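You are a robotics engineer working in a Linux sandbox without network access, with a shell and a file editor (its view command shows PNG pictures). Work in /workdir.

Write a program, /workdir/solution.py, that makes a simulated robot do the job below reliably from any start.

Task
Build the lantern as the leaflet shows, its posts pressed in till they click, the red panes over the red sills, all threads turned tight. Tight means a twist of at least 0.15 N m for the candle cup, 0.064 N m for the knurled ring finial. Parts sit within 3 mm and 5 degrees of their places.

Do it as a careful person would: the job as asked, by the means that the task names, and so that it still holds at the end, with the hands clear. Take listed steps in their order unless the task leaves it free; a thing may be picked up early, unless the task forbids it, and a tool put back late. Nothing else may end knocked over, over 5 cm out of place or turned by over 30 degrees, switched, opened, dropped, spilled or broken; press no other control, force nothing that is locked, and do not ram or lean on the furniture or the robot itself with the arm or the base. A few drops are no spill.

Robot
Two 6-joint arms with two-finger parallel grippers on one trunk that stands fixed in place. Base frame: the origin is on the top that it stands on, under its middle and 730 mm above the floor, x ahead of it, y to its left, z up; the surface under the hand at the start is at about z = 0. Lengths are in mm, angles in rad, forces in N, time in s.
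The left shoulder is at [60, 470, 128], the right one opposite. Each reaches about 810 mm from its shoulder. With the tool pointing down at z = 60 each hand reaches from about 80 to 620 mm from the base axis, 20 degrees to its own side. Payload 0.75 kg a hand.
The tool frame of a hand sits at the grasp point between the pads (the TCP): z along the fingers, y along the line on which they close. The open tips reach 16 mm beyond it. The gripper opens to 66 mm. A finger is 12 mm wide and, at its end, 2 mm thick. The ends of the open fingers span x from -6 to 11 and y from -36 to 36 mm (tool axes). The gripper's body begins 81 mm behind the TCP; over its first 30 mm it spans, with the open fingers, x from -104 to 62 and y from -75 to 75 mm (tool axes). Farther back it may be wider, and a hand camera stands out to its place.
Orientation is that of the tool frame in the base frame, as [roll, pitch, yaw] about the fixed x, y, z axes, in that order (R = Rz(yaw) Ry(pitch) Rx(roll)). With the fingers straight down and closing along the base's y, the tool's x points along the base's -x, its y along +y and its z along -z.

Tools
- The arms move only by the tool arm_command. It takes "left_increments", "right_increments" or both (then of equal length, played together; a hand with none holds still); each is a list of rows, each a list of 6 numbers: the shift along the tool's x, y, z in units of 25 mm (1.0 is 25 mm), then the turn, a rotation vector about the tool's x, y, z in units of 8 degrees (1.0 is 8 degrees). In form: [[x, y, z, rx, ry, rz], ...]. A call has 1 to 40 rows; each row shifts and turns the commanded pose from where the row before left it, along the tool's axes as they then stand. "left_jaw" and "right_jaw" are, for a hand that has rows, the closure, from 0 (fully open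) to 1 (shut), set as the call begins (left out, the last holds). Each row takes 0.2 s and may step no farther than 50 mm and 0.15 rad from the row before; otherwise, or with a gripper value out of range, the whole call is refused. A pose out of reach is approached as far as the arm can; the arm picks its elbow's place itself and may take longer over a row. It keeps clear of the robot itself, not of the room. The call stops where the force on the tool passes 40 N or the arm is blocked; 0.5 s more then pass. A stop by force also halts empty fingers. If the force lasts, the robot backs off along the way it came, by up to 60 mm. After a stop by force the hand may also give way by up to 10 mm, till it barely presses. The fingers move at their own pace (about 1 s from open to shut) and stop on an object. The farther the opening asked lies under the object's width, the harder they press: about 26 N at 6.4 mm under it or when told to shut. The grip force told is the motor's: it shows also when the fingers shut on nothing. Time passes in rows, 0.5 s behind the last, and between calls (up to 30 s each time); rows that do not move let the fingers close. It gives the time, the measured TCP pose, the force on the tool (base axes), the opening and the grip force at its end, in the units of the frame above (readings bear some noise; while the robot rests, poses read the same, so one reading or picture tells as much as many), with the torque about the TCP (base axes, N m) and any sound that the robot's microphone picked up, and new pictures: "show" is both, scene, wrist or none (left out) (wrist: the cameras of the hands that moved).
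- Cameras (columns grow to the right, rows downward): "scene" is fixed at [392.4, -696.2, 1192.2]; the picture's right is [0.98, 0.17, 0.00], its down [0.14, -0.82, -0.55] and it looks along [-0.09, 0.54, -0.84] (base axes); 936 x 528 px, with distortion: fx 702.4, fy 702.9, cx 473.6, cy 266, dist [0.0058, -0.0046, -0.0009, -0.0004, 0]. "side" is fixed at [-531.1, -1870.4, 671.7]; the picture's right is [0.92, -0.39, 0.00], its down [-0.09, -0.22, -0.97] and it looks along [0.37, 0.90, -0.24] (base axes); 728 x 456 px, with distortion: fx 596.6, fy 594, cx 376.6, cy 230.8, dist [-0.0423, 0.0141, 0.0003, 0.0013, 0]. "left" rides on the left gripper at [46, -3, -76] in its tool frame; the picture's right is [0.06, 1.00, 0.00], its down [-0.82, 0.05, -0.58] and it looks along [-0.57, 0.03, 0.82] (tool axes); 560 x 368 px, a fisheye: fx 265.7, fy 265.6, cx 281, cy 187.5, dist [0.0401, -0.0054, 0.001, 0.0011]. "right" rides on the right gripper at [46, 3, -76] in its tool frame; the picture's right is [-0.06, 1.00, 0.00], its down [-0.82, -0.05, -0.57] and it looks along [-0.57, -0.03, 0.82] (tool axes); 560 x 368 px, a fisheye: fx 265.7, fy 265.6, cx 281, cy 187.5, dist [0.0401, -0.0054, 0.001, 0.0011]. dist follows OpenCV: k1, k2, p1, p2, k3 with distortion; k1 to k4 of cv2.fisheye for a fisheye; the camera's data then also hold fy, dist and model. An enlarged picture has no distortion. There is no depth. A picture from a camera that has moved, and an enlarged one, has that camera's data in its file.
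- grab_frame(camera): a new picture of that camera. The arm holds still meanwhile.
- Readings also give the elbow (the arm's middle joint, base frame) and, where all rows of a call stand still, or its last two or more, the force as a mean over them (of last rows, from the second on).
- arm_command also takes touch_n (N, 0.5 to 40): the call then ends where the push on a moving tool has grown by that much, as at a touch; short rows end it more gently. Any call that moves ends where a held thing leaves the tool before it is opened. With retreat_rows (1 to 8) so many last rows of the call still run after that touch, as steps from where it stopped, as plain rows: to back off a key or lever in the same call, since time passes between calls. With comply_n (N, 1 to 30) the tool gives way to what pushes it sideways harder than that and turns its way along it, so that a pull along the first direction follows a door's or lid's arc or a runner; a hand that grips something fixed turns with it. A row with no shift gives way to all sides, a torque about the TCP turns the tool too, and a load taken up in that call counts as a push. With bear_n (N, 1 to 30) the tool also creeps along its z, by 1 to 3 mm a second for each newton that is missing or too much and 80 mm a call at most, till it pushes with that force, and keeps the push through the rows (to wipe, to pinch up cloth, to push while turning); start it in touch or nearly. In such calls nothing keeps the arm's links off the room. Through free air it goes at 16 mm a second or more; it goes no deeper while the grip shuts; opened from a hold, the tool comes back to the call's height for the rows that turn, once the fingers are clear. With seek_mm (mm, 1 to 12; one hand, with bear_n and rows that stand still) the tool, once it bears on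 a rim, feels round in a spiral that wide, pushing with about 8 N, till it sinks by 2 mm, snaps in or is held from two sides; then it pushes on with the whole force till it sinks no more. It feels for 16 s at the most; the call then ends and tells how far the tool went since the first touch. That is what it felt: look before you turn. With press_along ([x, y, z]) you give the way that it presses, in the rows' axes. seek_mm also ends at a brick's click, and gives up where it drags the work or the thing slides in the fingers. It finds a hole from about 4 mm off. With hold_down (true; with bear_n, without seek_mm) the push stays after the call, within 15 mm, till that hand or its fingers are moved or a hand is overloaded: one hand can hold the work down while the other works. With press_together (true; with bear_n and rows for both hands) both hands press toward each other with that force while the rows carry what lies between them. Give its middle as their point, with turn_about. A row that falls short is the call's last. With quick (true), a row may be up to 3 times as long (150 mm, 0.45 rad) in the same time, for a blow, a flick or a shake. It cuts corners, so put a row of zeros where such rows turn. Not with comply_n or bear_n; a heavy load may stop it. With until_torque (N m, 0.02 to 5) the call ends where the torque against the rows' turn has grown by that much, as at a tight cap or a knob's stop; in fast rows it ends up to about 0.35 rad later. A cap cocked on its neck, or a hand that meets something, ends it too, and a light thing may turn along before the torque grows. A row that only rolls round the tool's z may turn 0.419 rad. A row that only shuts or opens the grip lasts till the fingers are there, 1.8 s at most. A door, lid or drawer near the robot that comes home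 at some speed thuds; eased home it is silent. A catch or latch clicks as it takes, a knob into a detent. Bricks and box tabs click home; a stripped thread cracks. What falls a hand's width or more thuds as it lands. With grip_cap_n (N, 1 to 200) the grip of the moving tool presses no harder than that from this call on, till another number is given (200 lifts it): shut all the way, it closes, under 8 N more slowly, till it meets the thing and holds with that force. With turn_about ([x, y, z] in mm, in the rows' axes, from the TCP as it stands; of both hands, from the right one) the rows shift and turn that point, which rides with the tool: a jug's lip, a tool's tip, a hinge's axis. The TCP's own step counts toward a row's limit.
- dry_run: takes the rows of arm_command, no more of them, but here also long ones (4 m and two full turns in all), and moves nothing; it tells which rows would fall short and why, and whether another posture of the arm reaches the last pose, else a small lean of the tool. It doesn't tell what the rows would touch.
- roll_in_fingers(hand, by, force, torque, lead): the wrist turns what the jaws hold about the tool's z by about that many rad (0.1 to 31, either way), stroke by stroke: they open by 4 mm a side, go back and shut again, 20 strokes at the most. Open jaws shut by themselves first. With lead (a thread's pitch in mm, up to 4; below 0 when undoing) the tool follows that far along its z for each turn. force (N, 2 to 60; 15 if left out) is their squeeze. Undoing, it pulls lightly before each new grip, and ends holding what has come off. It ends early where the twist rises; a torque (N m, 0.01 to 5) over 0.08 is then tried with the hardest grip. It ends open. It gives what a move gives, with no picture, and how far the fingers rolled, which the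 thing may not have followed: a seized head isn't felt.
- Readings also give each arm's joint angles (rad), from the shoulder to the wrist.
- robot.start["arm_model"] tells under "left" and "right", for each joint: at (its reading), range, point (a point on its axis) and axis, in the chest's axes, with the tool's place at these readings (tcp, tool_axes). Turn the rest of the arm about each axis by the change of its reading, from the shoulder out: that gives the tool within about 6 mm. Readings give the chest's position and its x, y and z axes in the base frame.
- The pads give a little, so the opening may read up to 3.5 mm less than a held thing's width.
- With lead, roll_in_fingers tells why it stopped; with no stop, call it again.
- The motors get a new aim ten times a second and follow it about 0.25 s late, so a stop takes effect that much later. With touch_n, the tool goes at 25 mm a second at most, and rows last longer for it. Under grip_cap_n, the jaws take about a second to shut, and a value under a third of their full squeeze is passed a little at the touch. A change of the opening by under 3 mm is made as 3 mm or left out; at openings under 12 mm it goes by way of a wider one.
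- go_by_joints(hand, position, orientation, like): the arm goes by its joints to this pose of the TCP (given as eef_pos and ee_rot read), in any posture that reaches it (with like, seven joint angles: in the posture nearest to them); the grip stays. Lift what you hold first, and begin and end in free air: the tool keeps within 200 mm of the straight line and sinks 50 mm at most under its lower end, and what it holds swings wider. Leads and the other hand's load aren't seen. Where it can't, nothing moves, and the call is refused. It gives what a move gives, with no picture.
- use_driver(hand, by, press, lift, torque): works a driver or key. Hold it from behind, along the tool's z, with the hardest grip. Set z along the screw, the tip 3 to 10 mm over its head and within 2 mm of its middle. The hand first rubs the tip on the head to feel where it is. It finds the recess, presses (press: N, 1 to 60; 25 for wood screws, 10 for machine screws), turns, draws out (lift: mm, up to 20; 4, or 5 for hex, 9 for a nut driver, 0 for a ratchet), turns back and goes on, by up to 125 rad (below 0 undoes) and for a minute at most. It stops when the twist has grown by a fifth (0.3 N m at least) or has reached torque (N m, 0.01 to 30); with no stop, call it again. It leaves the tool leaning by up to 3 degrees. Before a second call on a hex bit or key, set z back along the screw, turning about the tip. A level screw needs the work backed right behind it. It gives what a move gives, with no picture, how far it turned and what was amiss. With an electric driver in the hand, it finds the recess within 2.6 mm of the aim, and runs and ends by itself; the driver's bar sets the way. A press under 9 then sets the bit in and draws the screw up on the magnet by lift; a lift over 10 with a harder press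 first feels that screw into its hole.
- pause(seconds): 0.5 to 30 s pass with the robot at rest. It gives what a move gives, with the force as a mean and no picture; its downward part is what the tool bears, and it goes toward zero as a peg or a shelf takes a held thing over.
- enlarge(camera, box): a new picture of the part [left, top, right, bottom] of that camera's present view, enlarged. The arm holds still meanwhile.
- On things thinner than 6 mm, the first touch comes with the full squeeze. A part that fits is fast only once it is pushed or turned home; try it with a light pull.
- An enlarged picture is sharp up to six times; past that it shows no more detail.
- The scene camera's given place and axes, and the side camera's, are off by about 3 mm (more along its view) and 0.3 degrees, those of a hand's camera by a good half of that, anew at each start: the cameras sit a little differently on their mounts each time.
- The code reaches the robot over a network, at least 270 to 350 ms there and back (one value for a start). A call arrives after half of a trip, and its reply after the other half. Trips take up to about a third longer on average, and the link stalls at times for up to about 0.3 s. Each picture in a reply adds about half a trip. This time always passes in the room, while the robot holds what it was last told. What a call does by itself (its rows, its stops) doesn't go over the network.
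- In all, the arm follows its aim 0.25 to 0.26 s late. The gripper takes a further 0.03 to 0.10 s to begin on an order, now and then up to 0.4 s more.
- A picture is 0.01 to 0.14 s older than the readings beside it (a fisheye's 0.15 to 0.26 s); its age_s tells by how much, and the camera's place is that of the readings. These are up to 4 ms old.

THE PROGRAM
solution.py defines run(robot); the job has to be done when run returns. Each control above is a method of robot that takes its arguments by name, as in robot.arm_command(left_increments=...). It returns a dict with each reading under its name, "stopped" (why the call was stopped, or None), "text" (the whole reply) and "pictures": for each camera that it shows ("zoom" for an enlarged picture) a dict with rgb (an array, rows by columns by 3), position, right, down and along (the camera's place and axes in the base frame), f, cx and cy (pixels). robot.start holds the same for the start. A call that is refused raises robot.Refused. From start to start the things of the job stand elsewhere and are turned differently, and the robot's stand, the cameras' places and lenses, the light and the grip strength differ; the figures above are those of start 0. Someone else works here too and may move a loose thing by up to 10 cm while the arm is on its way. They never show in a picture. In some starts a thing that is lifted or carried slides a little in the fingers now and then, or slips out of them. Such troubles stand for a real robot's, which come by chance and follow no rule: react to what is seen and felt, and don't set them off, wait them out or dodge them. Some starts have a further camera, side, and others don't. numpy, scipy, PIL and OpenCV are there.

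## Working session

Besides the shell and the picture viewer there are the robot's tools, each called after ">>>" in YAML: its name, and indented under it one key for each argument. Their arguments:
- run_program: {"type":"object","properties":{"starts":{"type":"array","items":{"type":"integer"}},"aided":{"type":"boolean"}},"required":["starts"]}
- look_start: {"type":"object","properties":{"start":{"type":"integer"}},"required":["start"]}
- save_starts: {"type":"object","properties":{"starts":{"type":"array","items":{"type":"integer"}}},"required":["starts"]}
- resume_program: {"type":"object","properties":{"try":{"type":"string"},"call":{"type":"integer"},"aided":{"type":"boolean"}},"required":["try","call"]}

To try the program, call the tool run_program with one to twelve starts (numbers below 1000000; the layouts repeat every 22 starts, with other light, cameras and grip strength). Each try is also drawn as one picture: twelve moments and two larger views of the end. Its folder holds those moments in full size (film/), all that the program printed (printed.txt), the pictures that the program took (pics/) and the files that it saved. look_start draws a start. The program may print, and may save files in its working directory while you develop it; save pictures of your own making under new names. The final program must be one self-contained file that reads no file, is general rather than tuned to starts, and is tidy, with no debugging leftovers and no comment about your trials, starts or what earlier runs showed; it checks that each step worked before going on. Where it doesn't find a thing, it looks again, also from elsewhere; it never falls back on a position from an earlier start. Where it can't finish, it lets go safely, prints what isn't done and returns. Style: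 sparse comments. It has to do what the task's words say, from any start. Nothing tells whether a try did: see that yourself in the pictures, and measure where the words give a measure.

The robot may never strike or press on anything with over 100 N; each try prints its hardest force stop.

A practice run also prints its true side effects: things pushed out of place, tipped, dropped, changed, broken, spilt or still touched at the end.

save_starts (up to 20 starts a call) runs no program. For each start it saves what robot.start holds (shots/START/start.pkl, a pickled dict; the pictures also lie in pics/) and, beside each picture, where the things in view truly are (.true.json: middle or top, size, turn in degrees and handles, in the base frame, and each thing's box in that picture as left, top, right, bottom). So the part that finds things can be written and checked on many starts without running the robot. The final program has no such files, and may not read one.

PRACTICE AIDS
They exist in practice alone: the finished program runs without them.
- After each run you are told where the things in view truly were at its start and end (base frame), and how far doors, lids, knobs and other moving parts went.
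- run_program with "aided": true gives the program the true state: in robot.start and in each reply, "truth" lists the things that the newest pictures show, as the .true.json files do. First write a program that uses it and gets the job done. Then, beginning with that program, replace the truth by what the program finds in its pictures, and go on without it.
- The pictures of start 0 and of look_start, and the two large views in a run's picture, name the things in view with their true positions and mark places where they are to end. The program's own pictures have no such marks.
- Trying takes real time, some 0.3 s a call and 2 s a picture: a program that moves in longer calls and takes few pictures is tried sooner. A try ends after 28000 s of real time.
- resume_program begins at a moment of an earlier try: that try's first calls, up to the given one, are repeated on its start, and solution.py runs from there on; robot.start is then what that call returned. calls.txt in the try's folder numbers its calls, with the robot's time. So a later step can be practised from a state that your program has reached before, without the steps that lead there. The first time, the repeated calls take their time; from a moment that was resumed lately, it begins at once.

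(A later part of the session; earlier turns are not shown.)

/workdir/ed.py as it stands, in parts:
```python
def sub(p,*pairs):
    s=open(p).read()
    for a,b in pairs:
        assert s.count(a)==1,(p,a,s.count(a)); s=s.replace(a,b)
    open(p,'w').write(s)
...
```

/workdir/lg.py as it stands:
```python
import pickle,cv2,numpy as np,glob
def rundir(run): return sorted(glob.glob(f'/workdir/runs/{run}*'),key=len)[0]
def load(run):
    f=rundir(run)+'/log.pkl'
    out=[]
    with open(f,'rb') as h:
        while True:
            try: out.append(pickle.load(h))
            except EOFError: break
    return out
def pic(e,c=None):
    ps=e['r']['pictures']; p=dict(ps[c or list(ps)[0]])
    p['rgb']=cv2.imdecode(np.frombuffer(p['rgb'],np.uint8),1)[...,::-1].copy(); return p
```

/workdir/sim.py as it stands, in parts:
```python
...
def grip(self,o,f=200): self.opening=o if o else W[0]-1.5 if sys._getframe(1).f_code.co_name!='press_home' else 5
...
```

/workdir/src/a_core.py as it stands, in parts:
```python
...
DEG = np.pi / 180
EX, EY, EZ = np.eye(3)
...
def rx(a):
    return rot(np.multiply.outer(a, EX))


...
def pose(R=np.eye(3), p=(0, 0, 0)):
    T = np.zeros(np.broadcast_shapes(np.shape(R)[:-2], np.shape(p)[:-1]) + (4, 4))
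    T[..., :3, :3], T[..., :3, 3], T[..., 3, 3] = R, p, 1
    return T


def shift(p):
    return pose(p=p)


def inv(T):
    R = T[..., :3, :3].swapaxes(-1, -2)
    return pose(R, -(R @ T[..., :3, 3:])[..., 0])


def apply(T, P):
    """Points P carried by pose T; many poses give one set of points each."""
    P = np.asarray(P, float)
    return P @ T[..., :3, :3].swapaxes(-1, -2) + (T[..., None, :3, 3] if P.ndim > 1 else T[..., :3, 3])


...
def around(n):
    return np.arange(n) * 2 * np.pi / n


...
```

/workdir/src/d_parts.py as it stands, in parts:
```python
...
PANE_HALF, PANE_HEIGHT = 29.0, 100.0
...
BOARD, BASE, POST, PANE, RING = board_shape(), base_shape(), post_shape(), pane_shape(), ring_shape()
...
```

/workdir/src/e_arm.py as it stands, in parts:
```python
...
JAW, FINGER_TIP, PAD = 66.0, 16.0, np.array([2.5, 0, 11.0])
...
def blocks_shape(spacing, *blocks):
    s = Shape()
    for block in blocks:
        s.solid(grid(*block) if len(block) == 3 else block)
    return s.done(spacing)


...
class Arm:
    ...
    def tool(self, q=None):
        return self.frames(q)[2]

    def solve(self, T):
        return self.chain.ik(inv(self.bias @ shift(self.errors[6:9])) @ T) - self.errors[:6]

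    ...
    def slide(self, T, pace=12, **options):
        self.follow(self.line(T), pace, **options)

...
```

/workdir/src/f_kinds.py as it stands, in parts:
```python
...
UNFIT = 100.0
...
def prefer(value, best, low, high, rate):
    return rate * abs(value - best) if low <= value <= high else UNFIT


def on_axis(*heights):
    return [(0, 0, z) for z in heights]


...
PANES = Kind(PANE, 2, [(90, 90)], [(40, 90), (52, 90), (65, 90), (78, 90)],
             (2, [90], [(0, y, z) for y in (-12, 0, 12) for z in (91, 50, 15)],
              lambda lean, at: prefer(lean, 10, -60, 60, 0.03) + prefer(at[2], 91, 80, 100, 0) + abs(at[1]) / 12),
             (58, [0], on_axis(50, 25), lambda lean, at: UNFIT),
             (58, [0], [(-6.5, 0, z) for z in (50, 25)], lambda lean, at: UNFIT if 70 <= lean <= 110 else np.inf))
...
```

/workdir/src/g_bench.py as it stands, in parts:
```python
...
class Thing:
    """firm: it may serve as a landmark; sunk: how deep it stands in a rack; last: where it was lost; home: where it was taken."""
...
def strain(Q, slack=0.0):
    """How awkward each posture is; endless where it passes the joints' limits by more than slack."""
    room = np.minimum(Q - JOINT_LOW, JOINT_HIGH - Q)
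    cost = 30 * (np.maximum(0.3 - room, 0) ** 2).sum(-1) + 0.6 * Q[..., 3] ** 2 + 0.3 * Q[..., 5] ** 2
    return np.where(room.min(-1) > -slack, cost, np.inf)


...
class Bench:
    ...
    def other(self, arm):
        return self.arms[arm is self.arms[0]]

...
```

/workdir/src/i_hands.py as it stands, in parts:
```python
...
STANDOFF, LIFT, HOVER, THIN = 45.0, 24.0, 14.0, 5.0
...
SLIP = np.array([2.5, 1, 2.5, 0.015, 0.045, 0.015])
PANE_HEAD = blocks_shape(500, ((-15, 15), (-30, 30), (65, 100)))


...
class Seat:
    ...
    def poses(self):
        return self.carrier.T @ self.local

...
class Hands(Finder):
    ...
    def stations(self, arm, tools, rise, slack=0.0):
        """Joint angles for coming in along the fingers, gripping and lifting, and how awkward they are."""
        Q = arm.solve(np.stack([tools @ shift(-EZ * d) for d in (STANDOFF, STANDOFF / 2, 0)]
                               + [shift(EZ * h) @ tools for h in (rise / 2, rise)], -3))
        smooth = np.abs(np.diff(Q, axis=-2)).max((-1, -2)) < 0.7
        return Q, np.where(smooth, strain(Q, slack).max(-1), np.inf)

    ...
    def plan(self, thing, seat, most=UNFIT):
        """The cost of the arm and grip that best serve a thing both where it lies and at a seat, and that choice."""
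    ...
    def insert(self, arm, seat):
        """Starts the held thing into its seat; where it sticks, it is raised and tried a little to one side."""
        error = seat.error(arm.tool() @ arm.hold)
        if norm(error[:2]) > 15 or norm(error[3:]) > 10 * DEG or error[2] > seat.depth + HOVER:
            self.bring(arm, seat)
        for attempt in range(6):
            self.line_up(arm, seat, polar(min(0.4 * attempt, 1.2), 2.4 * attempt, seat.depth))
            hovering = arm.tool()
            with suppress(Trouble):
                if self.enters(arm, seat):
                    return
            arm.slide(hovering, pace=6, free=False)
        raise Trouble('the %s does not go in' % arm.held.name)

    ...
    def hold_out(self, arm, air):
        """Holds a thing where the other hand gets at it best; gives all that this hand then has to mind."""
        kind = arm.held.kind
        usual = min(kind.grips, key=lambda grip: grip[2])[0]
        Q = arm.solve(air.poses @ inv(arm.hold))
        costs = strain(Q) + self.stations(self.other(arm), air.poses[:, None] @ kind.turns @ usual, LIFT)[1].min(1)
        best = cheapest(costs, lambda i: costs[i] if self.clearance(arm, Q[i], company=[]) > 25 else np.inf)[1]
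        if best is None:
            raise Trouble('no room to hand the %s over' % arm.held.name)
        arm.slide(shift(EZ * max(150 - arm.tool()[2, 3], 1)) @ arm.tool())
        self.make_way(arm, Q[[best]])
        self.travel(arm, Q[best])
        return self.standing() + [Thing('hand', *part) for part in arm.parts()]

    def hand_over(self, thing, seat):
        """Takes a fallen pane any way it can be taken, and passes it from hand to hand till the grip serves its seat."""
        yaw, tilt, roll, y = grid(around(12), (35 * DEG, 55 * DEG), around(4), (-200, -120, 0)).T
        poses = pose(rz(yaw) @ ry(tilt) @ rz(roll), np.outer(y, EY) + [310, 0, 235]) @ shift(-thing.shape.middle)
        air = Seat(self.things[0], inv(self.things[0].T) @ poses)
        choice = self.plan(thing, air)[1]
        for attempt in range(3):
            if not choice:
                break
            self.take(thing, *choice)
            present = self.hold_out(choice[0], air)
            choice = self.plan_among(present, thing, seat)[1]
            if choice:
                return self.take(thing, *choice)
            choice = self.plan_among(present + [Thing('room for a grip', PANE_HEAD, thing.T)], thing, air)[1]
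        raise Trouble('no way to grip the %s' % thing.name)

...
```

```bash
cd /workdir && cat sim.py t12.py devtools.py rec.py
```

```text
"""kinematic dry run of the whole job, with perfect sight"""
from dev import *
def state(i):
    j=Job(Fake(start_of(i))); B=true_board(i); j.things=kit_at(B)+j.loose; j.base=j.things[1]; th=truth(i); rng=np.random.default_rng(i)
    for thing,name in zip(j.loose,('dome','ring','candle','cup','finial')):
        tr=[t for t in th if t['name'].endswith(name)]; kind=thing.kind
        if tr: t=tr[0]; c=np.array(t['centre']); R=rz(t['yaw']*DEG if name!='candle' else (wrap(t['yaw']+45,180)-45)*DEG)@rx(t.get('tilt',0)*DEG)
        else: c=apply(B,[rng.uniform(-220,-110),rng.uniform(-140,120),12]); R=rz(rng.uniform(0,7))@rx(103*DEG)
        if name=='ring': R=B[:3,:3]@rz(30*DEG)
        T=pose(R,c-R@kind.shape.middle); T[2,3]=max(j.ground(c),3*(name=='dome'))-(kind.shape.corners@R[2]).min(); thing.T=T
    j.base.placed=True; j.first_red=0
    for k,t in enumerate(j.things[8:14]): t.name=['red pane','brass pane'][k>2]
    return j
class Refused(Exception): pass
Fake.Refused=Refused
def follow(self,path,pace=26,push=None,jaw=None,**k):
    self.q=np.array(path[-1]); self.opening=self.opening if jaw is None else jaw
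    if push is not None: self.heard.add('snap')
    return True
def settle(self,T,point=PAD,above=0,**k): self.q=self.solve(shift(EZ*above)@T); return True
def grip(self,o,f=200): self.opening=o if o else W[0]-1.5 if sys._getframe(1).f_code.co_name!='press_home' else 5
def dip(self,d): self.q=self.solve(shift(-EZ*d)@self.tool())
Arm.follow,Arm.settle,Arm.grip,Arm.dip=follow,settle,grip,dip; W=[0]; OUT=[]
class F:
    def __init__(s,T): s.T=T; s.score=s.proof=.9; s.count=99; s.placed=s.sound=True
Bench.look=lambda s,*a,**k:F(np.eye(4)); Hands.refit=lambda s,t,*a,**k:F(t.T); Hands.inspect=lambda s,arm,m=None:setattr(arm,'hold_doubt',s.slip(arm,1 if arm.opening<5 else .1)+covariance(np.repeat([1.2,.005],3)))
def look(s,arm,*a,**k): return F(arm.tool()@arm.mount)
def gauge(s,arm,view,noise):
    P=arm.hold_doubt; arm.hold_doubt=P@np.linalg.solve(P+noise,noise); OUT[-1]+='.'; return True
Bench.look=look; Hands.gauge=gauge; Job.sight_in=lambda s,t,seat,*a:(setattr(t,'T',seat.nearest(t.T)),1)[1]
Job.track=Job.face_wick=Job.sort_sills=lambda s,*a:None
_take=Hands.take
def take(s,t,arm,G,w): W[0]=w; OUT.append('%s%d%s'%(arm.name[0],round(np.arccos(np.clip(-G[2,2],-1,1))/DEG),'e'*(w in(58,28.4)))); _take(s,t,arm,G,w)
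Hands.take=take
def tighten(sp): OUT.append('(%s%d/%.1f)'%(sp.arm.name[0],round(sp.lean/DEG),np.ptp(sp.yaws))); sp.swing(sp.yaws[-1]); sp.job.withdraw(sp.arm); return sp.thing.kind is CUPS or close(sp)
def close(sp): sp.take_stance(sp.STEP); OUT.append('(%s%d'%(sp.arm.name[0],round(sp.lean/DEG))); sp.wrench(); OUT.append('%s)'%gap(sp.tools(sp.yaw,sp.lean),sp.arm.tool())[:3].round(1)); sp.job.withdraw(sp.arm); return True
Spanner.tighten=tighten; CupSpanner.twist=lambda s,*a:0
_lg=Hands.let_go
def let_go(s,arm,seat):
    if arm.held.kind is PANES: OUT.append('v%d'%((arm.tool()@arm.hold)[2,3]-33.8))
    if not seat.final: OUT.append('@%s'%np.round(np.r_[(arm.tool()@arm.hold)[:3,3],(arm.tool()@arm.hold)[2,2]]))
    return _lg(s,arm,seat)
Hands.let_go=let_go
if __name__=='__main__':
  for i in map(int,sys.argv[1:]):
    j=state(i); OUT.clear(); t0=time.time()
    try:
        j.sockets=j.post_seats(); j.ready_finial(); j.ready_cup(); OUT.append('%.0fs'%(time.time()-t0))
        for step in j.steps(): OUT.append('|'); j.mount(*step)
        for a in j.arms: j.park(a)
    except Trouble as e:
        import traceback; OUT.append('TROUBLE %s %s'%(e,[f.name for f in traceback.extract_tb(e.__traceback__)][1:]))
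    print('%2d'%i,' '.join(OUT).replace(' | ','|'),'%.0fs'%(time.time()-t0),flush=True)
from sim import *
import traceback
def setup(i,kind,rng):
    j=state(i); j.sockets=j.post_seats(); steps=list(j.steps()); k=(2 if kind is POSTS else 8)+rng.integers(6)
    for name,seat,fin in steps[:k]:
        c=[t for t in j.things if t.name==name and not t.placed]; t=c[rng.integers(len(c))]; t.T=seat.poses[0]; t.placed=t.firm=True
    name=steps[k][0]; c=[t for t in j.things if t.name==name and not t.placed]; t=c[rng.integers(len(c))]
    for o in c:
        if o is not t: o.name='other'
    while True:
        at=t.centre+polar(rng.uniform(50,130),rng.uniform(0,7)); R=rz(rng.uniform(0,7))@rx(90*DEG)@rz(rng.uniform(0,7) if kind is POSTS else 90*DEG)
        T=j.lying_way(t,R,at,j.ground(at))
        if min(s.distance(apply(inv(U)@T,t.shape.points),20).min() for s,U in j.screens([t]))>-.5: break
    board=j.things[0]; t.home=Seat(board, inv(board.T) @ t.T @ t.kind.turns, t.sunk, t.sunk - 3, 30)
    t.T,t.sunk,t.firm=T,0,False
    return j,steps[k],t,k
if __name__=='__main__':
  kind=eval(sys.argv[1])
  for i in map(int,sys.argv[2:]):
    j,step,t,k=setup(i,kind,np.random.default_rng(i)); OUT.clear(); t0=time.time(); OUT.append('k%d %s h%d'%(k,t.centre.round(),heading(t.T[:3,2])/DEG))
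    try: j.mount(*step)
    except Trouble as e: OUT.append('TROUBLE %s %s'%(e,[f.name for f in traceback.extract_tb(e.__traceback__)][-3:]))
    print('%2d'%i,' '.join(OUT),'%.0fs'%(time.time()-t0),flush=True)

# ======================================================================== DEV
import resource, time, pickle, base64, zlib, sys, traceback, io
np.set_printoptions(precision=2,suppress=True,linewidth=220)
LOG=open('log.txt','w'); REC=[None]; STATE=None; T0=time.time()
def log(*a):
    print('[%d]'%(REC[0]._n if REC[0] else -1),*a,file=LOG,flush=True)
def fmt(d): return np.round(np.r_[d[:3],d[3:]/DEG],1)
_look=Bench.look
def look(self,arm,points=None,marks=None):
    T0=arm.tool(); v=_look(self,arm,points,marks)
    log('  look',arm.name,'zoom' if points is not None else '','%.2f/%.2f'%(LASTFIT[0].score,LASTFIT[0].proof),'' if v.placed else 'UNPLACED','corr',fmt(gap(T0,arm.tool())),'sd',fmt(np.sqrt(np.diag(carry(v.cov,np.eye(4),shift(T0[:3,3]))))))
    v.log[1]=v.T; return v
Bench.look=look
NAMES={id(v):k for k,v in list(globals().items()) if isinstance(v,(Shape,Kind))}
NAMES[id(FINGERS[0])]='FINGERS[0]'; NAMES[id(FINGERS[1])]='FINGERS[1]'
LASTFIT=[None]; FITS=[]; QUIET=[]; VIEWS=[]
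_fit=Fit.__init__
def fit_init(self,view,things,*a,**k):
    _fit(self,view,things,*a,**k); views=[view]; LASTFIT[0]=self
    if len(things)==1 and hasattr(views[0],'n') and not QUIET and sys._getframe(2).f_code.co_name!='look':
        log('    fit',NAMES[id(things[0][0])],'score %.2f/%.2f n %d'%(self.score,self.proof,self.count),'x',fmt(self.x),'sd',fmt(np.sqrt(np.diag(self.cov))))
        FITS.append((views[-1].n,views[-1].T,NAMES[id(things[0][0])],self.T,self.score))
Fit.__init__=fit_init
def trace(cls,*names):
    for name in names:
        def wrap_(f,name=name):
            def g(self,*a,**k):
                t=time.process_time(); log('>',name,*[getattr(x,'name','') for x in a])
                try: return f(self,*a,**k)
                except Trouble as e: log('! trouble in',name,e); raise
                finally:
                    if time.process_time()-t>8: log('<',name,'cpu %.1f'%(time.process_time()-t))
            return g
        if hasattr(cls,name): setattr(cls,name,wrap_(getattr(cls,name)))
trace(Bench,'travel','vantage'); trace(Hands,'take','bring','let_go','line_up','insert','lower','lay_out','set_down')
_settle=Arm.settle
def settle(self,T,point=PAD,*a,**k):
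    n=REC[0]._n; r=_settle(self,T,point,*a,**k)
    log('   settle','calls',REC[0]._n-n,'left',fmt(gap(T@shift(point),self.tool()@shift(point)))); return r
Arm.settle=settle
_read=Arm.read
def read(self,reply):
    _read(self,reply)
    if reply.get('stopped') or reply.get('heard'): log('   !!',self.name,'stopped:',reply.get('stopped'),'heard:',reply.get('heard'))
Arm.read=read
_fw=fit_widely
def fit_widely(*a): LASTFIT[0]=_fw(*a); return LASTFIT[0]
_watch=Hands.watch
def watch(self,arm,seat):
    T=_watch(self,arm,seat); R=seat.poses[0][:3,:3] if arm.held.kind is PANES else np.eye(3); e=seat.error(T); P=carry(arm.hold_doubt,T,pose(R,T[:3,3]))
    log('  SEEN',arm.held.name,fmt(np.r_[e[:3]@R,e[3:]@R]),'+-',np.sqrt(np.diag(P))[:3].round(1),'from',(unit(T[:3,3]-self.other(arm).lens.T[:3,3])@R).round(1),'F',np.round(arm.reply[arm.name+'_contact_force']))
    return T
Hands.watch=watch
def logged(cls,name,show):
    f=getattr(cls,name)
    def g(self,*a,**k):
        r=f(self,*a,**k); log('  ='+name,*show(self,r,*a)); return r
    setattr(cls,name,g)
trace(Job,'verify','sight_in','recover_part','face_wick','press_home','bear_down','screw_down','mount','sort_panes','sort_sills','ready_finial','ready_cup','track')
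trace(Hands,'approach','hand_over','put_aside','free','withdraw'); trace(Finder,'search','confirm'); trace(Spanner,'tighten')
logged(Job,'sight_in',lambda s,r,t,seat,*a:(t.name,r,t.T is not None and fmt(seat.error(t.T))))
logged(Spanner,'measure',lambda s,r,*a:('%.2f'%r,))
logged(CupSpanner,'feel',lambda s,r,*a:('%.2f'%r,))
logged(Arm,'grip',lambda s,r,*a:(s.name,a,s.opening))
logged(Job,'redness',lambda s,r,*a:(r,))
logged(Job,'track',lambda s,r,*a:(fmt(gap(s.things[0].T@pose(rz(30*DEG)),s.base.T)),))
logged(Hands,'take',lambda s,r,t,arm,G,w:(t.name,arm.name,'lean %.0f'%(np.arccos(np.clip(-G[2,2],-1,1))/DEG),'w',arm.opening,'hold',fmt(gap(inv(G),arm.hold))))
logged(Spanner,'swing',lambda s,r,*a:('%.2f'%(s.arm.reply[s.arm.name+'_torque']+np.cross((s.arm.tool()[:3,3]-s.thing.centre)/1000,s.arm.reply[s.arm.name+'_contact_force']))[2],'w',s.arm.opening,np.round(s.arm.reply[s.arm.name+'_contact_force'])))
logged(CupSpanner,'stroke',lambda s,r,h:(r,'%.1f'%(s.yaws[0]-s.yaw),'lean %.0f'%(s.lean/DEG),'%.2f'%(s.idle(s.yaw)+s.TWIST)))
logged(FinialSpanner,'stroke',lambda s,r,h:(r,'%.1f'%(s.yaws[0]-s.yaw),'lean %.0f'%(s.lean/DEG),'%d'%s.closing))
_lh=FinialSpanner.loop_heading
def loop_heading(s):
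    QUIET.append(1); r=_lh(s); QUIET.pop(); log('  =lag','%.2f'%wrap((s.headings or [r])[-1]-r,np.pi)); return r
FinialSpanner.loop_heading=loop_heading
logged(Hands,'enters',lambda s,r,a,seat:(a.held.name,r))
def short(r): return [l for l in r['text'].split('\n') if not l.startswith(('right','chest','left','clock'))]
_pic=Bench.picture
def picture(self,arm,points=None):
    v=_pic(self,arm,points); v.n=REC[0]._n; v.log=[v.n,v.T,[(NAMES[id(s)],U,m) for s,U,m in v.blockers],[(t.name,NAMES[id(t.shape)],t.T,t.firm,t.placed) for t in self.standing()]]; VIEWS.append(v.log); return v
Bench.picture=picture
_g=Finder.guesses
def guesses(self,view,thing,*a):
    QUIET.append(1); r=_g(self,view,thing,*a); QUIET.pop()
    log('   guesses',thing.name,' '.join('%.2f/%.2f%s'%(f.proof,f.score,np.round(apply(f.T,thing.shape.middle)).astype(int).tolist()) for f in r[:2]))
    if r: FITS.append((view.n,view.T,NAMES[id(thing.shape)],r[0].T,r[0].score))
    return r
Finder.guesses=guesses
CLASSES={c.__name__:c for c in (Job,Arm,Chain,View,Thing,Seat)}
class Saver(pickle.Pickler):
    def persistent_id(self,o):
        if isinstance(o,Recorder): return 'REC[0]'
        if isinstance(o,(Shape,Kind)): return NAMES[id(o)]
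        if isinstance(o,type) and o.__name__ in CLASSES: return o.__name__
        if isinstance(o,np.ndarray) and o.dtype==np.uint8 and o.size>9999: return 'None'
class Loader(pickle.Unpickler):
    def persistent_load(self,name): return eval(name)
def checkpoint(job,label):
    b=io.BytesIO(); Saver(b,2).dump(job); n=REC[0]._n
    open('cp_%d.txt'%n,'w').write(base64.b64encode(zlib.compress(b.getvalue())).decode()); log('CHECKPOINT',label,'cpu %.0f'%time.process_time(),'real %.0f'%(time.time()-T0),'rss',resource.getrusage(0).ru_maxrss//1024)
    pickle.dump((VIEWS,FITS),open('fits.pkl','wb'))
def restore(): return Loader(io.BytesIO(zlib.decompress(base64.b64decode(STATE[1])))).load()
def run(robot):
    robot=Recorder(robot); REC[0]=robot
    if STATE: robot._n=STATE[0]
    try: body(robot)
    except Exception: traceback.print_exc(file=LOG); LOG.flush(); print(traceback.format_exc()[-300:])
    pickle.dump((VIEWS,FITS),open('fits.pkl','wb')); log('cpu',time.process_time())

LAST=[None]
class Recorder:
    def __init__(self, robot):
        import pickle
        self._r=robot; self.start=robot.start; self.Refused=robot.Refused; self._n=0; self._p=pickle
        self._f=open('log.pkl','wb'); self._dump('start',{},robot.start,0); self.note=None
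    def _dump(self,name,kw,r,dt):
        r=dict(r)
        if r.get('pictures'):
            r['pictures']={c:{**p,'rgb':cv2.imencode('.jpg',np.ascontiguousarray(p['rgb'][...,::-1]),[cv2.IMWRITE_JPEG_QUALITY,97,cv2.IMWRITE_JPEG_SAMPLING_FACTOR,cv2.IMWRITE_JPEG_SAMPLING_FACTOR_444])[1].tobytes()} for c,p in r['pictures'].items()}
        self._p.dump(dict(n=self._n,name=name,kw=kw,r=r,dt=dt,note=getattr(self,'note',None) if self._n else None),self._f); self._f.flush()
    def __getattr__(self,name):
        if name=='note': return None
        f=getattr(self._r,name)
        def g(**kw):
            t=time.time()
            if t-T0>LIMIT: raise TimeoutError('time')
            r=f(**kw); self._n+=1; LAST[0]=r; self._dump(name,kw,r,time.time()-t); return r
        return g
```

```bash
cd /workdir && export OMP_NUM_THREADS=1 OPENBLAS_NUM_THREADS=1; (timeout 550 python sim.py 0 1 2 3 4 5 6 7 8 9 10 11 12 13 14 15 16 17 18 19 20 21 > o1.txt 2>&1 &); timeout 500 python t12.py PANES 1 3 8 10 14 22 24 36 6; cat o1.txt
```

```text
 1 k10 [ 513. -223.   11.] h74 r90e TROUBLE no way to grip the red pane ['put_in', 'fetch', 'hand_over'] 2s
 3 k12 [ 276. -304.   31.] h27 r90e l0e TROUBLE no way to grip the red pane ['put_in', 'fetch', 'hand_over'] 5s
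 8 k12 [ 371. -113.   31.] h59 r90e TROUBLE no way to grip the red pane ['put_in', 'fetch', 'hand_over'] 3s
10 k12 [ 434. -172.   31.] h-112 r90e TROUBLE no way to grip the red pane ['put_in', 'fetch', 'hand_over'] 2s
14 k8 [ 315. -264.   31.] h-60 r90e TROUBLE no way to grip the red pane ['put_in', 'fetch', 'hand_over'] 2s
22 k12 [ 403. -142.   31.] h-114 r90e TROUBLE no way to grip the red pane ['put_in', 'fetch', 'hand_over'] 3s
24 k10 [ 438. -154.   31.] h-55 r90e TROUBLE no way to grip the red pane ['put_in', 'fetch', 'hand_over'] 2s
36 k10 [ 316. -279.   31.] h-75 r90e TROUBLE no way to grip the red pane ['put_in', 'fetch', 'hand_over'] 2s
 6 k10 [490. -87.  11.] h-69 r80e TROUBLE the right arm cannot reach there ['hold_out', 'slide', 'line'] 1s
```

```bash
cd /workdir && export OMP_NUM_THREADS=1 OPENBLAS_NUM_THREADS=1; cat ed.py; python - <<'E'
from ed import *
sub('src/i_hands.py',"PANE_HEAD = blocks_shape(500, ((-15, 15), (-30, 30), (65, 100)))\n","")
sub('src/i_hands.py','''        """Holds a thing where the other hand gets at it best; gives all that this hand then has to mind."""
        kind = arm.held.kind
        usual = min(kind.grips, key=lambda grip: grip[2])[0]
        Q = arm.solve(air.poses @ inv(arm.hold))
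        costs = strain(Q) + self.stations(self.other(arm), air.poses[:, None] @ kind.turns @ usual, LIFT)[1].min(1)
''','''        """Holds a pane where the other hand gets at its free end best; gives all that this hand then has to mind."""
        if apply(inv(arm.hold), PAD)[2] > 0.6 * PANE_HEIGHT:  # it is the same either way up
            arm.hold = arm.first_hold = arm.hold @ pose(rx(np.pi), 2 * PANE.middle)
        usual = min(PANES.grips, key=lambda grip: grip[2])[0]
        Q = arm.solve(air.poses @ inv(arm.hold))
        costs = strain(Q) + self.stations(self.other(arm), air.poses[:, None] @ PANES.turns @ usual, LIFT)[1].min(1)
''')
sub('src/i_hands.py','''        arm.slide(shift(EZ * max(150 - arm.tool()[2, 3], 1)) @ arm.tool())
''','''        with suppress(Trouble):
            arm.slide(shift(EZ * max(150 - arm.tool()[2, 3], 1)) @ arm.tool())
''')
sub('src/i_hands.py','''        choice = self.plan(thing, air)[1]
        for attempt''','''        choice, air.final = self.plan(thing, air)[1], True
        for attempt''')
sub('src/i_hands.py',"present + [Thing('room for a grip', PANE_HEAD, thing.T)], thing, air)","present, thing, air)")
E
timeout 500 python t12.py PANES 1 3 8 10 14 22 24 36 6; cat o1.txt
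```

```text
def sub(p,*pairs):
    s=open(p).read()
    for a,b in pairs:
        assert s.count(a)==1,(p,a,s.count(a)); s=s.replace(a,b)
    open(p,'w').write(s)
def between(p,a,b,new):
    s=open(p).read(); i=s.index(a); j=s.index(b,i) if b else len(s); open(p,'w').write(s[:i]+new+s[j:])
 1 k10 [ 513. -223.   11.] h74 r90e TROUBLE no way to grip the red pane ['put_in', 'fetch', 'hand_over'] 2s
 3 k12 [ 276. -304.   31.] h27 r90e l0e TROUBLE no way to grip the red pane ['put_in', 'fetch', 'hand_over'] 5s
 8 k12 [ 371. -113.   31.] h59 r90e TROUBLE no way to grip the red pane ['put_in', 'fetch', 'hand_over'] 3s
10 k12 [ 434. -172.   31.] h-112 r90e TROUBLE no way to grip the red pane ['put_in', 'fetch', 'hand_over'] 2s
14 k8 [ 315. -264.   31.] h-60 r90e TROUBLE no way to grip the red pane ['put_in', 'fetch', 'hand_over'] 2s
22 k12 [ 403. -142.   31.] h-114 r90e TROUBLE no way to grip the red pane ['put_in', 'fetch', 'hand_over'] 2s
24 k10 [ 438. -154.   31.] h-55 r90e TROUBLE no way to grip the red pane ['put_in', 'fetch', 'hand_over'] 2s
36 k10 [ 316. -279.   31.] h-75 r90e TROUBLE no way to grip the red pane ['put_in', 'fetch', 'hand_over'] 2s
 6 k10 [490. -87.  11.] h-69 r80e TROUBLE the right arm cannot reach there ['hold_out', 'slide', 'line'] 1s
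 0 2s|l20....... (l0/4.8)|r30...|l20...|l20...|l20...|l20...|l20...|l20...|l30..... v0|l50.... v6|l30.... v0|l60.... v11|r40.... v0|r60.... v11|l0...|l20...|r70....... (l0/4.8) (l0 [ 0.3 -0.4 -1.9]) 30s
 1 4s|l10....... (l0/4.8)|r70...|l30...|l30...|l20...|l20...|l20...|l20...|l50.... v6|r0 l90 TROUBLE no way to grip the brass pane ['mount', 'put_in', 'fetch', 'hand_over'] 28sTraceback (most recent call last):
  File "<stdin>", line 2, in <module>
  File "/workdir/ed.py", line 3, in sub
    for a,b in pairs:
        ^^^
ValueError: too many values to unpack (expected 2)
```

```bash
cd /workdir && export OMP_NUM_THREADS=1 OPENBLAS_NUM_THREADS=1; python - <<'E'
from ed import *
sub('src/i_hands.py',("PANE_HEAD = blocks_shape(500, ((-15, 15), (-30, 30), (65, 100)))\n",""),
('''        """Holds a thing where the other hand gets at it best; gives all that this hand then has to mind."""
        kind = arm.held.kind
        usual = min(kind.grips, key=lambda grip: grip[2])[0]
        Q = arm.solve(air.poses @ inv(arm.hold))
        costs = strain(Q) + self.stations(self.other(arm), air.poses[:, None] @ kind.turns @ usual, LIFT)[1].min(1)
''','''        """Holds a pane where the other hand gets at its free end best; gives all that this hand then has to mind."""
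        if apply(inv(arm.hold), PAD)[2] > 0.6 * PANE_HEIGHT:  # it is the same either way up
            arm.hold = arm.first_hold = arm.hold @ pose(rx(np.pi), 2 * PANE.middle)
        usual = min(PANES.grips, key=lambda grip: grip[2])[0]
        Q = arm.solve(air.poses @ inv(arm.hold))
        costs = strain(Q) + self.stations(self.other(arm), air.poses[:, None] @ PANES.turns @ usual, LIFT)[1].min(1)
'''),
('''        arm.slide(shift(EZ * max(150 - arm.tool()[2, 3], 1)) @ arm.tool())
''','''        with suppress(Trouble):
            arm.slide(shift(EZ * max(150 - arm.tool()[2, 3], 1)) @ arm.tool())
'''),
('''        choice = self.plan(thing, air)[1]
        for attempt''','''        choice, air.final = self.plan(thing, air)[1], True
        for attempt'''),
("present + [Thing('room for a grip', PANE_HEAD, thing.T)], thing, air)","present, thing, air)"))
E
diff old/src024/f_kinds.py src/f_kinds.py; diff old/src024/i_hands.py src/i_hands.py | head -150; timeout 500 python t12.py PANES 1 3 8 10 14 22 24 36 6; cat o1.txt
```

```text
31,32c31,32
< def prefer(value, best, low, high, rate, beyond=UNFIT):
<     return rate * abs(value - best) if low <= value <= high else beyond
---
> def prefer(value, best, low, high, rate):
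>     return rate * abs(value - best) if low <= value <= high else UNFIT
42c42
< PANES = Kind(PANE, 2, [(90, 90)], [(0, 0), (40, 90), (52, 90), (65, 90), (78, 90)],
---
> PANES = Kind(PANE, 2, [(90, 90)], [(40, 90), (52, 90), (65, 90), (78, 90)],
45,48c45,46
<              (58, [0], on_axis(90, 50, 15),
<               lambda lean, at: 9 + prefer(lean, 20, -60, 70, 0.03) + prefer(at[2], 90, 80, 100, 0)),
<              (58, [0], [(-6.5, 0, z) for z in (88, 50)],
<               lambda lean, at: 20 + prefer(lean, 90, 70, 110, 0.3, np.inf) + prefer(at[2], 88, 80, 100, 0)))
---
>              (58, [0], on_axis(50, 25), lambda lean, at: UNFIT),
>              (58, [0], [(-6.5, 0, z) for z in (50, 25)], lambda lean, at: UNFIT if 70 <= lean <= 110 else np.inf))
49a50,52
>     def holder(self):
>         return next((arm for arm in self.arms if arm.held), None)
> 
78c81
<             for G, width, cost in kind.grips:
---
>             for G, width, cost in () if arm.held else kind.grips:
101,102c104,106
<         Q = self.stations(arm, thing.T @ G, thing.sunk + LIFT)[0]
<         self.make_way(arm, Q)
---
>         Q, giver = self.stations(arm, thing.T @ G, thing.sunk + LIFT)[0], self.holder()
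>         if not giver:
>             self.make_way(arm, Q)
113a118,119
>             if giver:
>                 giver.hold = inv(giver.tool()) @ fit.T
119c125,126
<         G = self.approach(thing, arm, G, width)
---
>         G, giver, board = self.approach(thing, arm, G, width), self.holder(), self.things[0]
>         by_tips = thing.kind is PANES and abs(apply(G, PAD)[0]) > 2
121c128,130
<         arm.settle(thing.T @ G, within=(1.5, 1.5, 1.5 * DEG), tries=3)
---
>         arm.settle(thing.T @ G, within=(1.5, 1.5, (0.7 if by_tips else 1.5) * DEG), tries=3)
>         if by_tips:
>             arm.follow([arm.q], push=-EZ * 10)
126,127c135,136
<         board = self.things[0]
<         thing.home = Seat(board, inv(board.T) @ thing.T @ thing.kind.turns, thing.sunk, thing.sunk - 3, 30)
---
>         if thing.sunk or thing.kind is not PANES:
>             thing.home = Seat(board, inv(board.T) @ thing.T @ thing.kind.turns, thing.sunk, thing.sunk - 3, 30)
130a140,143
>         if giver:
>             giver.held = None
>             giver.grip(spare(giver.opening))
>             self.withdraw(giver)
306a320,352
>         raise Trouble('no way to grip the %s' % thing.name)
> 
>     def hold_out(self, arm, air):
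>         """Holds a pane where the other hand gets at its free end best; gives all that this hand then has to mind."""
>         if apply(inv(arm.hold), PAD)[2] > 0.6 * PANE_HEIGHT:  # it is the same either way up
>             arm.hold = arm.first_hold = arm.hold @ pose(rx(np.pi), 2 * PANE.middle)
>         usual = min(PANES.grips, key=lambda grip: grip[2])[0]
>         Q = arm.solve(air.poses @ inv(arm.hold))
>         costs = strain(Q) + self.stations(self.other(arm), air.poses[:, None] @ PANES.turns @ usual, LIFT)[1].min(1)
>         best = cheapest(costs, lambda i: costs[i] if self.clearance(arm, Q[i], company=[]) > 25 else np.inf)[1]
>         if best is None:
>             raise Trouble('no room to hand the %s over' % arm.held.name)
>         with suppress(Trouble):
>             arm.slide(shift(EZ * max(150 - arm.tool()[2, 3], 1)) @ arm.tool())
>         self.make_way(arm, Q[[best]])
>         self.travel(arm, Q[best])
>         return self.standing() + [Thing('hand', *part) for part in arm.parts()]
> 
>     def hand_over(self, thing, seat):
>         """Takes a fallen pane any way it can be taken, and passes it from hand to hand till the grip serves its seat."""
>         yaw, tilt, roll, y = grid(around(12), (35 * DEG, 55 * DEG), around(4), (-200, -120, 0)).T
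>         poses = pose(rz(yaw) @ ry(tilt) @ rz(roll), np.outer(y, EY) + [310, 0, 235]) @ shift(-thing.shape.middle)
>         air = Seat(self.things[0], inv(self.things[0].T) @ poses)
>         choice, air.final = self.plan(thing, air)[1], True
>         for attempt in range(3):
>             if not choice:
>                 break
>             self.take(thing, *choice)
>             present = self.hold_out(choice[0], air)
>             choice = self.plan_among(present, thing, seat)[1]
>             if choice:
>                 return self.take(thing, *choice)
>             choice = self.plan_among(present, thing, air)[1]
 1 k10 [ 513. -223.   11.] h74 r90e l0 TROUBLE no room to hand the red pane over ['fetch', 'hand_over', 'hold_out'] 3s
 3 k12 [ 276. -304.   31.] h27 r90e l10 TROUBLE no room to hand the red pane over ['fetch', 'hand_over', 'hold_out'] 3s
 8 k12 [ 371. -113.   31.] h59 r90e l0 TROUBLE no room to hand the red pane over ['fetch', 'hand_over', 'hold_out'] 4s
10 k12 [ 434. -172.   31.] h-112 r90e l0 TROUBLE no room to hand the red pane over ['fetch', 'hand_over', 'hold_out'] 3s
14 k8 [ 315. -264.   31.] h-60 r90e l0 TROUBLE no room to hand the red pane over ['fetch', 'hand_over', 'hold_out'] 3s
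22 k12 [ 403. -142.   31.] h-114 r90e l0 TROUBLE no room to hand the red pane over ['fetch', 'hand_over', 'hold_out'] 4s
24 k10 [ 438. -154.   31.] h-55 r90e l0 TROUBLE no room to hand the red pane over ['fetch', 'hand_over', 'hold_out'] 3s
36 k10 [ 316. -279.   31.] h-75 r90e l0 TROUBLE no room to hand the red pane over ['fetch', 'hand_over', 'hold_out'] 3s
 6 k10 [490. -87.  11.] h-69 r80e l40.... v0 2s
 0 2s|l20....... (l0/4.8)|r30...|l20...|l20...|l20...|l20...|l20...|l20...|l30..... v0|l50.... v6|l30.... v0|l60.... v11|r40.... v0|r60.... v11|l0...|l20...|r70....... (l0/4.8) (l0 [ 0.3 -0.4 -1.9]) 30s
 1 4s|l10....... (l0/4.8)|r70...|l30...|l30...|l20...|l20...|l20...|l20...|l50.... v6|r0 l90 TROUBLE no way to grip the brass pane ['mount', 'put_in', 'fetch', 'hand_over'] 28s
 2 4s|l0....... (l0/4.8)|r70...|l20...|l20...|l20...|l20...|l20...|l20...|l40.... v0|l50.... v11|r30.... v0|r60.... v11|r40.... v0|r50.... v6|l0...|l20...|l80........ (l30/2.6) (l10 [ 0.3 -0.4 -2. ]) 29s
```

```bash
cd /workdir && cat dev.py | head -40; ls runs | tail -60; grep -h "=take.*pane" runs/020_*/log.txt | awk '{print $3,$4,$5,$7,$9}' | sort | uniq -c | sort -rn | head -40; grep -h "=redness" runs/020_*/log.txt
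```

```text
import glob,sys,json,pickle,time
from scipy import optimize,ndimage
for _f in sorted(glob.glob('/workdir/src/*.py')): exec(compile(open(_f).read(),_f,'exec'))
from lg import *; from mont import *
np.set_printoptions(precision=2,suppress=True,linewidth=200)
def draw(view,things,others=(),k=1,crop=False,step=3,col=(255,255,0)):
    im=np.ascontiguousarray(view.rgb[...,::-1]); im=cv2.resize(im,None,fx=k,fy=k,interpolation=cv2.INTER_CUBIC); A=[]
    for s,T in things:
        P,D,w=outline(view,s,T,list(things)+list(others),step)
        if not len(P): continue
        uv=(view.project(P)+.5)*k-.5; A.append(uv)
        for p in uv: cv2.circle(im,(int(p[0]*16),int(p[1]*16)),8,col,-1,cv2.LINE_AA,4)
    if crop and A:
        A=np.vstack(A); lo=np.maximum(A.min(0)-25,0).astype(int); hi=(A.max(0)+25).astype(int); im=im[lo[1]:hi[1],lo[0]:hi[0]]
    return im
def shapefit(make,p0,obs,free,iters=((6,2),(4,1.3),(3,.8),(3,.7)),psig=2.0,others=None):
    """obs: list of [view,T,sigma6]; joint fit of shape parameters and one pose a view"""
    p=dict(p0); n=len(free)
    for reach,width in iters:
        sh=make(**p); shs=[make(**{**p,k:p[k]+.05}) for k in free]; rows=[]
        for i,o in enumerate(obs):
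            v,T,sg=o[:3]; eye=apply(inv(T),v.T[:3,3]); P,D,w=outline(v,sh,T,o[3] if len(o)>3 else (),4)
            S=sh.segments(eye); Po=apply(inv(T),P); A=S[:,:3]; d=S[:,3:6]-A
            t=np.clip(((Po[:,None]-A)*d).sum(2)/np.maximum((d*d).sum(1),1e-9),0,1); e=np.linalg.norm(A+t[...,None]*d-Po[:,None],axis=2)+(S[:,6]<=0)*9; ix=e.argmin(1); t=t[np.arange(len(ix)),ix][:,None]
            uv,al,no=normals(v,P,D); J=np.zeros((len(P),n+6*len(obs)))
            for j,s2 in enumerate(shs):
                S2=s2.segments(eye)[ix]; J[:,j]=((v.project(apply(T,S2[:,:3]*(1-t)+S2[:,3:6]*t))-uv)*no).sum(1)/.05
            F=Fit.__new__(Fit); F.frame=shift(T[:3,3]); F.x=np.zeros(6)
            J[:,n+6*i:n+6*i+6]=F.slopes(v,P,no); rows.append((J,w)+edge_candidates(v,uv,al,no,reach))
        J,w,off,cl=(np.concatenate(v) for v in zip(*rows)); dx=np.zeros(J.shape[1]); sig=np.r_[[psig]*n,np.concatenate([np.maximum(o[2],1e-6) for o in obs])]
        for s in np.geomspace(width,.55*width,7):
            near=cl*np.exp(-.5*((off-(J@dx)[:,None])/s)**2)+1e-12; fo=near.sum(1); k=w*fo/(fo+.12)/(s*s*12)
            H=(J*k[:,None]).T@J+np.diag(sig**-2.); dx=np.linalg.solve(H,(k*(near*off).sum(1)/fo)@J)
        for j,k in enumerate(free): p[k]+=dx[j]
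        for i,o in enumerate(obs): o[1]=moved(o[1],dx[n+6*i:n+6*i+6])
    sd=np.sqrt(np.diag(np.linalg.inv(H)))
    print(' '.join(f'{k}={p[k]:.2f}({sd[j]:.2f})' for j,k in enumerate(free)),'inl',(fo>.2).mean().round(2))
    return p
def truth(i):
    T={}
012_start6
012_start7
012_start8
013_start0
013_start1
013_start11
013_start14
013_start16
013_start2
013_start3
013_start6
013_start7
013_start9
014_start10
015_start10
016_start10
016_start12
016_start21
017_start22
017_start23
017_start24
017_start25
017_start26
017_start27
017_start28
017_start29
017_start30
017_start31
017_start32
017_start33
018_start34
018_start35
018_start36
018_start37
018_start38
018_start39
018_start40
018_start45
018_start46
018_start47
018_start50
018_start51
019_start0
019_start1
020_start52
020_start55
020_start58
020_start59
020_start60
020_start61
020_start63
020_start64
020_start67
020_start69
020_start72
020_start73
021_start60
022_start58
023_start58
024_start58
      8 brass pane right 50 1.2
      6 brass pane right 40 1.2
      4 red pane right 30 1.2
      4 red pane right 30 1.1
      4 red pane right 20 1.2
      3 red pane right 40 1.1
      3 red pane right 30 1.0
      3 red pane left 40 1.1
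      3 red pane left 40 1.0
      3 brass pane right 60 1.3
      3 brass pane right 50 1.3
      3 brass pane left 60 1.3
      2 red pane right 40 1.0
      2 red pane right 30 0.9
      2 red pane left 50 1.2
      2 red pane left 40 0.9
      2 red pane left 30 1.1
      2 brass pane right 50 1.4
      2 brass pane left 60 1.2
      2 brass pane left 50 1.2
      1 red pane right 20 1.0
      1 red pane left 40 1.2
      1 brass pane right 60 1.2
      1 brass pane right 60 1.1
      1 brass pane right 50 1.1
      1 brass pane right 30 1.2
      1 brass pane right 20 56.7
      1 brass pane left 60 1.4
      1 brass pane left 60 1.1
      1 brass pane left 10 1.2
[42]   =redness [1.45 1.09 1.33 0.47 0.43 0.39]
[427]   =redness [0.4  0.03 1.17 0.29 0.78 0.02]
[46]   =redness [1.2  0.9  1.37 0.46 0.46 0.37]
[455]   =redness [0.47 0.01 1.05 0.29 0.73 0.01]
[45]   =redness [1.35 1.17 1.43 0.43 0.4  0.32]
[438]   =redness [1.3  0.09 1.12 0.29 0.8  0.01]
[45]   =redness [1.37 1.03 1.33 0.44 0.42 0.37]
[437]   =redness [0.84 0.   1.06 0.24 0.51 0.  ]
[45]   =redness [1.16 1.2  1.52 0.39 0.44 0.39]
[424]   =redness [ 0.5  -0.    1.05  0.25  0.78 -0.  ]
[44]   =redness [1.15 1.12 1.44 0.41 0.43 0.36]
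[474]   =redness [1.24 0.   0.95 0.29 0.7  0.  ]
[42]   =redness [1.4  1.33 0.77 0.47 0.49 0.37]
[396]   =redness [1.27 0.05 1.09 0.31 0.79 0.01]
[51]   =redness [1.39 1.32 1.24 0.47 0.46 0.21]
[467]   =redness [0.81 0.   1.04 0.3  0.48 0.  ]
[55]   =redness [1.31 0.97 1.15 0.45 0.44 0.19]
[436]   =redness [1.28 0.   0.95 0.28 0.43 0.  ]
[56]   =redness [1.38 1.31 0.88 0.4  0.44 0.26]
[447]   =redness [1.21 0.24 0.91 0.26 1.25 0.2 ]
[50]   =redness [1.47 1.42 1.03 0.46 0.48 0.25]
[600]   =redness [0.3  0.   0.84 0.2  0.25 0.02]
[55]   =redness [1.2  0.85 1.49 0.44 0.45 0.38]
[468]   =redness [ 1.19  0.04  1.1   0.21  0.8  -0.07]
```

```bash
cd /workdir && grep -n "=take.*pane.*56.7" runs/020_*/log.txt; grep -n "lay_out.*pane" runs/0{17,18,20}_*/log.txt;  grep -n "=take.*pane.* w 5" runs/0{17,18}_*/log.txt; cat o1.txt
```

```text
runs/020_start67/log.txt:748:[471]   =take brass pane right lean 20 w 56.7 hold [ 0.  -0.9  0.3  0.3 -0.2 -0.1]
runs/017_start31/log.txt:1172:[726] > lay_out brass pane 
runs/017_start31/log.txt:1173:[726] ! trouble in lay_out no way to grip the brass pane
runs/017_start31/log.txt:1184:[729] > lay_out brass pane 
runs/017_start31/log.txt:1185:[729] ! trouble in lay_out no way to grip the brass pane
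runs/017_start31/log.txt:1193:[730] > lay_out brass pane 
runs/017_start31/log.txt:1194:[730] ! trouble in lay_out no way to grip the brass pane
runs/017_start31/log.txt:1202:[731] > lay_out brass pane 
runs/017_start31/log.txt:1203:[731] ! trouble in lay_out no way to grip the brass pane
runs/018_start45/log.txt:974:[633]   =take brass pane right lean 20 w 57.0 hold [-0.7  0.   0.3 -0.2 -0.6  0.1]
runs/018_start50/log.txt:897:[528]   =take brass pane right lean 20 w 56.8 hold [-1.2 -0.3 -0.9  0.2  0.1 -0.2]
 0 2s|l20....... (l0/4.8)|r30...|l20...|l20...|l20...|l20...|l20...|l20...|l30..... v0|l50.... v6|l30.... v0|l60.... v11|r40.... v0|r60.... v11|l0...|l20...|r70....... (l0/4.8) (l0 [ 0.3 -0.4 -1.9]) 30s
 1 4s|l10....... (l0/4.8)|r70...|l30...|l30...|l20...|l20...|l20...|l20...|l50.... v6|r0 l90 TROUBLE no way to grip the brass pane ['mount', 'put_in', 'fetch', 'hand_over'] 28s
 2 4s|l0....... (l0/4.8)|r70...|l20...|l20...|l20...|l20...|l20...|l20...|l40.... v0|l50.... v11|r30.... v0|r60.... v11|r40.... v0|r50.... v6|l0...|l20...|l80........ (l30/2.6) (l10 [ 0.3 -0.4 -2. ]) 29s
```

```bash
cd /workdir && export OMP_NUM_THREADS=1 OPENBLAS_NUM_THREADS=1; pkill -f sim.py; python - <<'E'
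from ed import *
sub('src/f_kinds.py',("""             (58, [0], on_axis(50, 25), lambda lean, at: UNFIT),
""","""             (58, [0], on_axis(90, 50, 25),
              lambda lean, at: 9 + prefer(lean, 20, -60, 70, 0.03) + prefer(at[2], 90, 80, 100, 0)),
"""))
sub('src/i_hands.py',("(35 * DEG, 55 * DEG), around(4)","np.arange(35, 100, 20) * DEG, around(4)"))
E
(timeout 1500 python sim.py 0 1 2 3 4 5 6 7 8 9 10 11 12 13 14 15 16 17 18 19 20 21 > o1.txt 2>&1 &); timeout 570 python t12.py PANES $(seq 0 41); cat o1.txt
```

```text
 0 k13 [ 305. -297.   11.] h-157 r80e l50.... v6 3s
 1 k10 [ 513. -223.   11.] h74 r90e l0 r30.... v0 7s
 2 k13 [ 368. -123.   31.] h-67 r90e l30.... v0 4s
 3 k12 [ 276. -304.   31.] h27 r90e l10 r30.... v0 5s
 4 k12 [ 387. -204.   31.] h-20 r90e l40.... v8 4s
 5 k12 [ 359. -130.   31.] h-71 r90e l10.... v0 4s
 6 k10 [490. -87.  11.] h-69 r80e l40.... v0 3s
 7 k13 [ 387. -227.   31.] h-120 r90e l40.... v0 3s
 8 k12 [ 371. -113.   31.] h59 r90e l0 r40.... v0 9s
 9 k10 [ 316. -128.   31.] h104 r90e l40.... v8 4s
10 k12 [ 434. -172.   31.] h-112 r90e l30e.... v29 3s
11 k8 [ 156. -202.   11.] h175 r90e l10.... v0 5s
12 k11 [ 362. -169.   31.] h13 r80e l50...... v6 3s
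13 k13 [ 274. -331.   11.] h-88 r90e l30.... v0 6s
14 k8 [ 315. -264.   31.] h-60 r90e l30e.... v29 2s
15 k13 [ 449. -184.   31.] h-136 TROUBLE no way to grip the brass pane ['put_in', 'fetch', 'hand_over'] 1s
16 k11 [ 305. -219.   31.] h-107 r90e l30.... v0 4s
17 k12 [ 266. -139.   31.] h155 r100e l40.... v0 5s
18 k13 [ 277. -355.   11.] h141 r90e l40.... v0 3s
19 k11 [ 399. -221.   31.] h-77 r90e l0..... v0 4s
20 k13 [ 336. -207.   31.] h-54 r90e l0.... v0 5s
21 k9 [ 478. -210.   11.] h79 r110e l30.... v0 2s
22 k12 [ 403. -142.   31.] h-114 r90e l30e.... v29 3s
23 k8 [ 452. -212.   31.] h-73 r90e l20.... v0 4s
24 k10 [ 438. -154.   31.] h-55 r90e l0 r30.... v0 8s
25 k11 [ 395. -254.   31.] h-142 TROUBLE no way to grip the brass pane ['put_in', 'fetch', 'hand_over'] 2s
26 k13 [ 364. -342.   11.] h-22 r90e l40.... v0 4s
27 k8 [ 345. -234.   31.] h-90 r90e l20.... v0 3s
28 k11 [ 425. -270.   31.] h-68 r80e l30.... v0 7s
29 k13 [ 262. -180.   31.] h-133 r70e l50.... v6 3s
30 k8 [ 322. -106.   31.] h147 l70e TROUBLE no clear way for the left arm ['insert', 'bring', 'travel'] 6s
31 k11 [ 347. -207.   31.] h-19 r90e l30.... v0 3s
32 k13 [ 414. -186.   31.] h3 r90e l0.... v0 4s
33 k13 [ 241. -290.   31.] h7 r90e l40.... v8 4s
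34 k8 [ 435. -207.   11.] h-96 r100e l10.... v0 2s
35 k8 [ 458. -218.   11.] h91 TROUBLE no way to grip the brass pane ['put_in', 'fetch', 'hand_over'] 1s
36 k10 [ 316. -279.   31.] h-75 r90e l0 r30.... v0 9s
37 k8 [ 311. -201.   31.] h-12 r100e l20.... v0 3s
38 k9 [ 251. -185.   31.] h-2 r110e l20.... v0 3s
39 k13 [ 400. -142.   31.] h1 r90e l30.... v0 4s
40 k11 [ 100. -274.    1.] h45 r90e l0.... v0 4s
41 k11 [ 254. -264.   31.] h151 r90e l0..... v0 5s
 0 2s|l20....... (l0/4.8)|r30...|l20...|l20...|l20...|l20...|l20...|l20...|l30..... v0|l50.... v6|l30.... v0|l60.... v11|r40.... v0|r60.... v11|l0...|l20...|r70....... (l0/4.8) (l0 [ 0.3 -0.4 -1.9]) 28s
 1 4s|l10....... (l0/4.8)|r70...|l30...|l30...|l20...|l20...|l20...|l20...|l50.... v6|r20e.... v27|r30.... v0|r40...... v0|r30.... v0|r50.... v6|l0...|l30...|l90....... (l40/2.2) (l20 [ 0.3 -0.4 -2.2]) 31s
 2 4s|l0....... (l0/4.8)|r70...|l20...|l20...|l20...|l20...|l20...|l20...|l40.... v0|l50.... v11|r30.... v0|r60.... v11|r40.... v0|r50.... v6|l0...|l20...|l80........ (l30/2.6) (l10 [ 0.3 -0.4 -2. ]) 30s
 3 2s|l20...... (r0/4.8)|r30......|r40...|l30...|l20...|l20...|l20...|l20...|r30.... v0|l50.... v6|r20.... v0|r40.... v0|r20.... v0|r40.... v0|l10...|l30...|r80........ (r40/2.2) (r20 [ 0.3  0.4 -2.2]) 31s
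```

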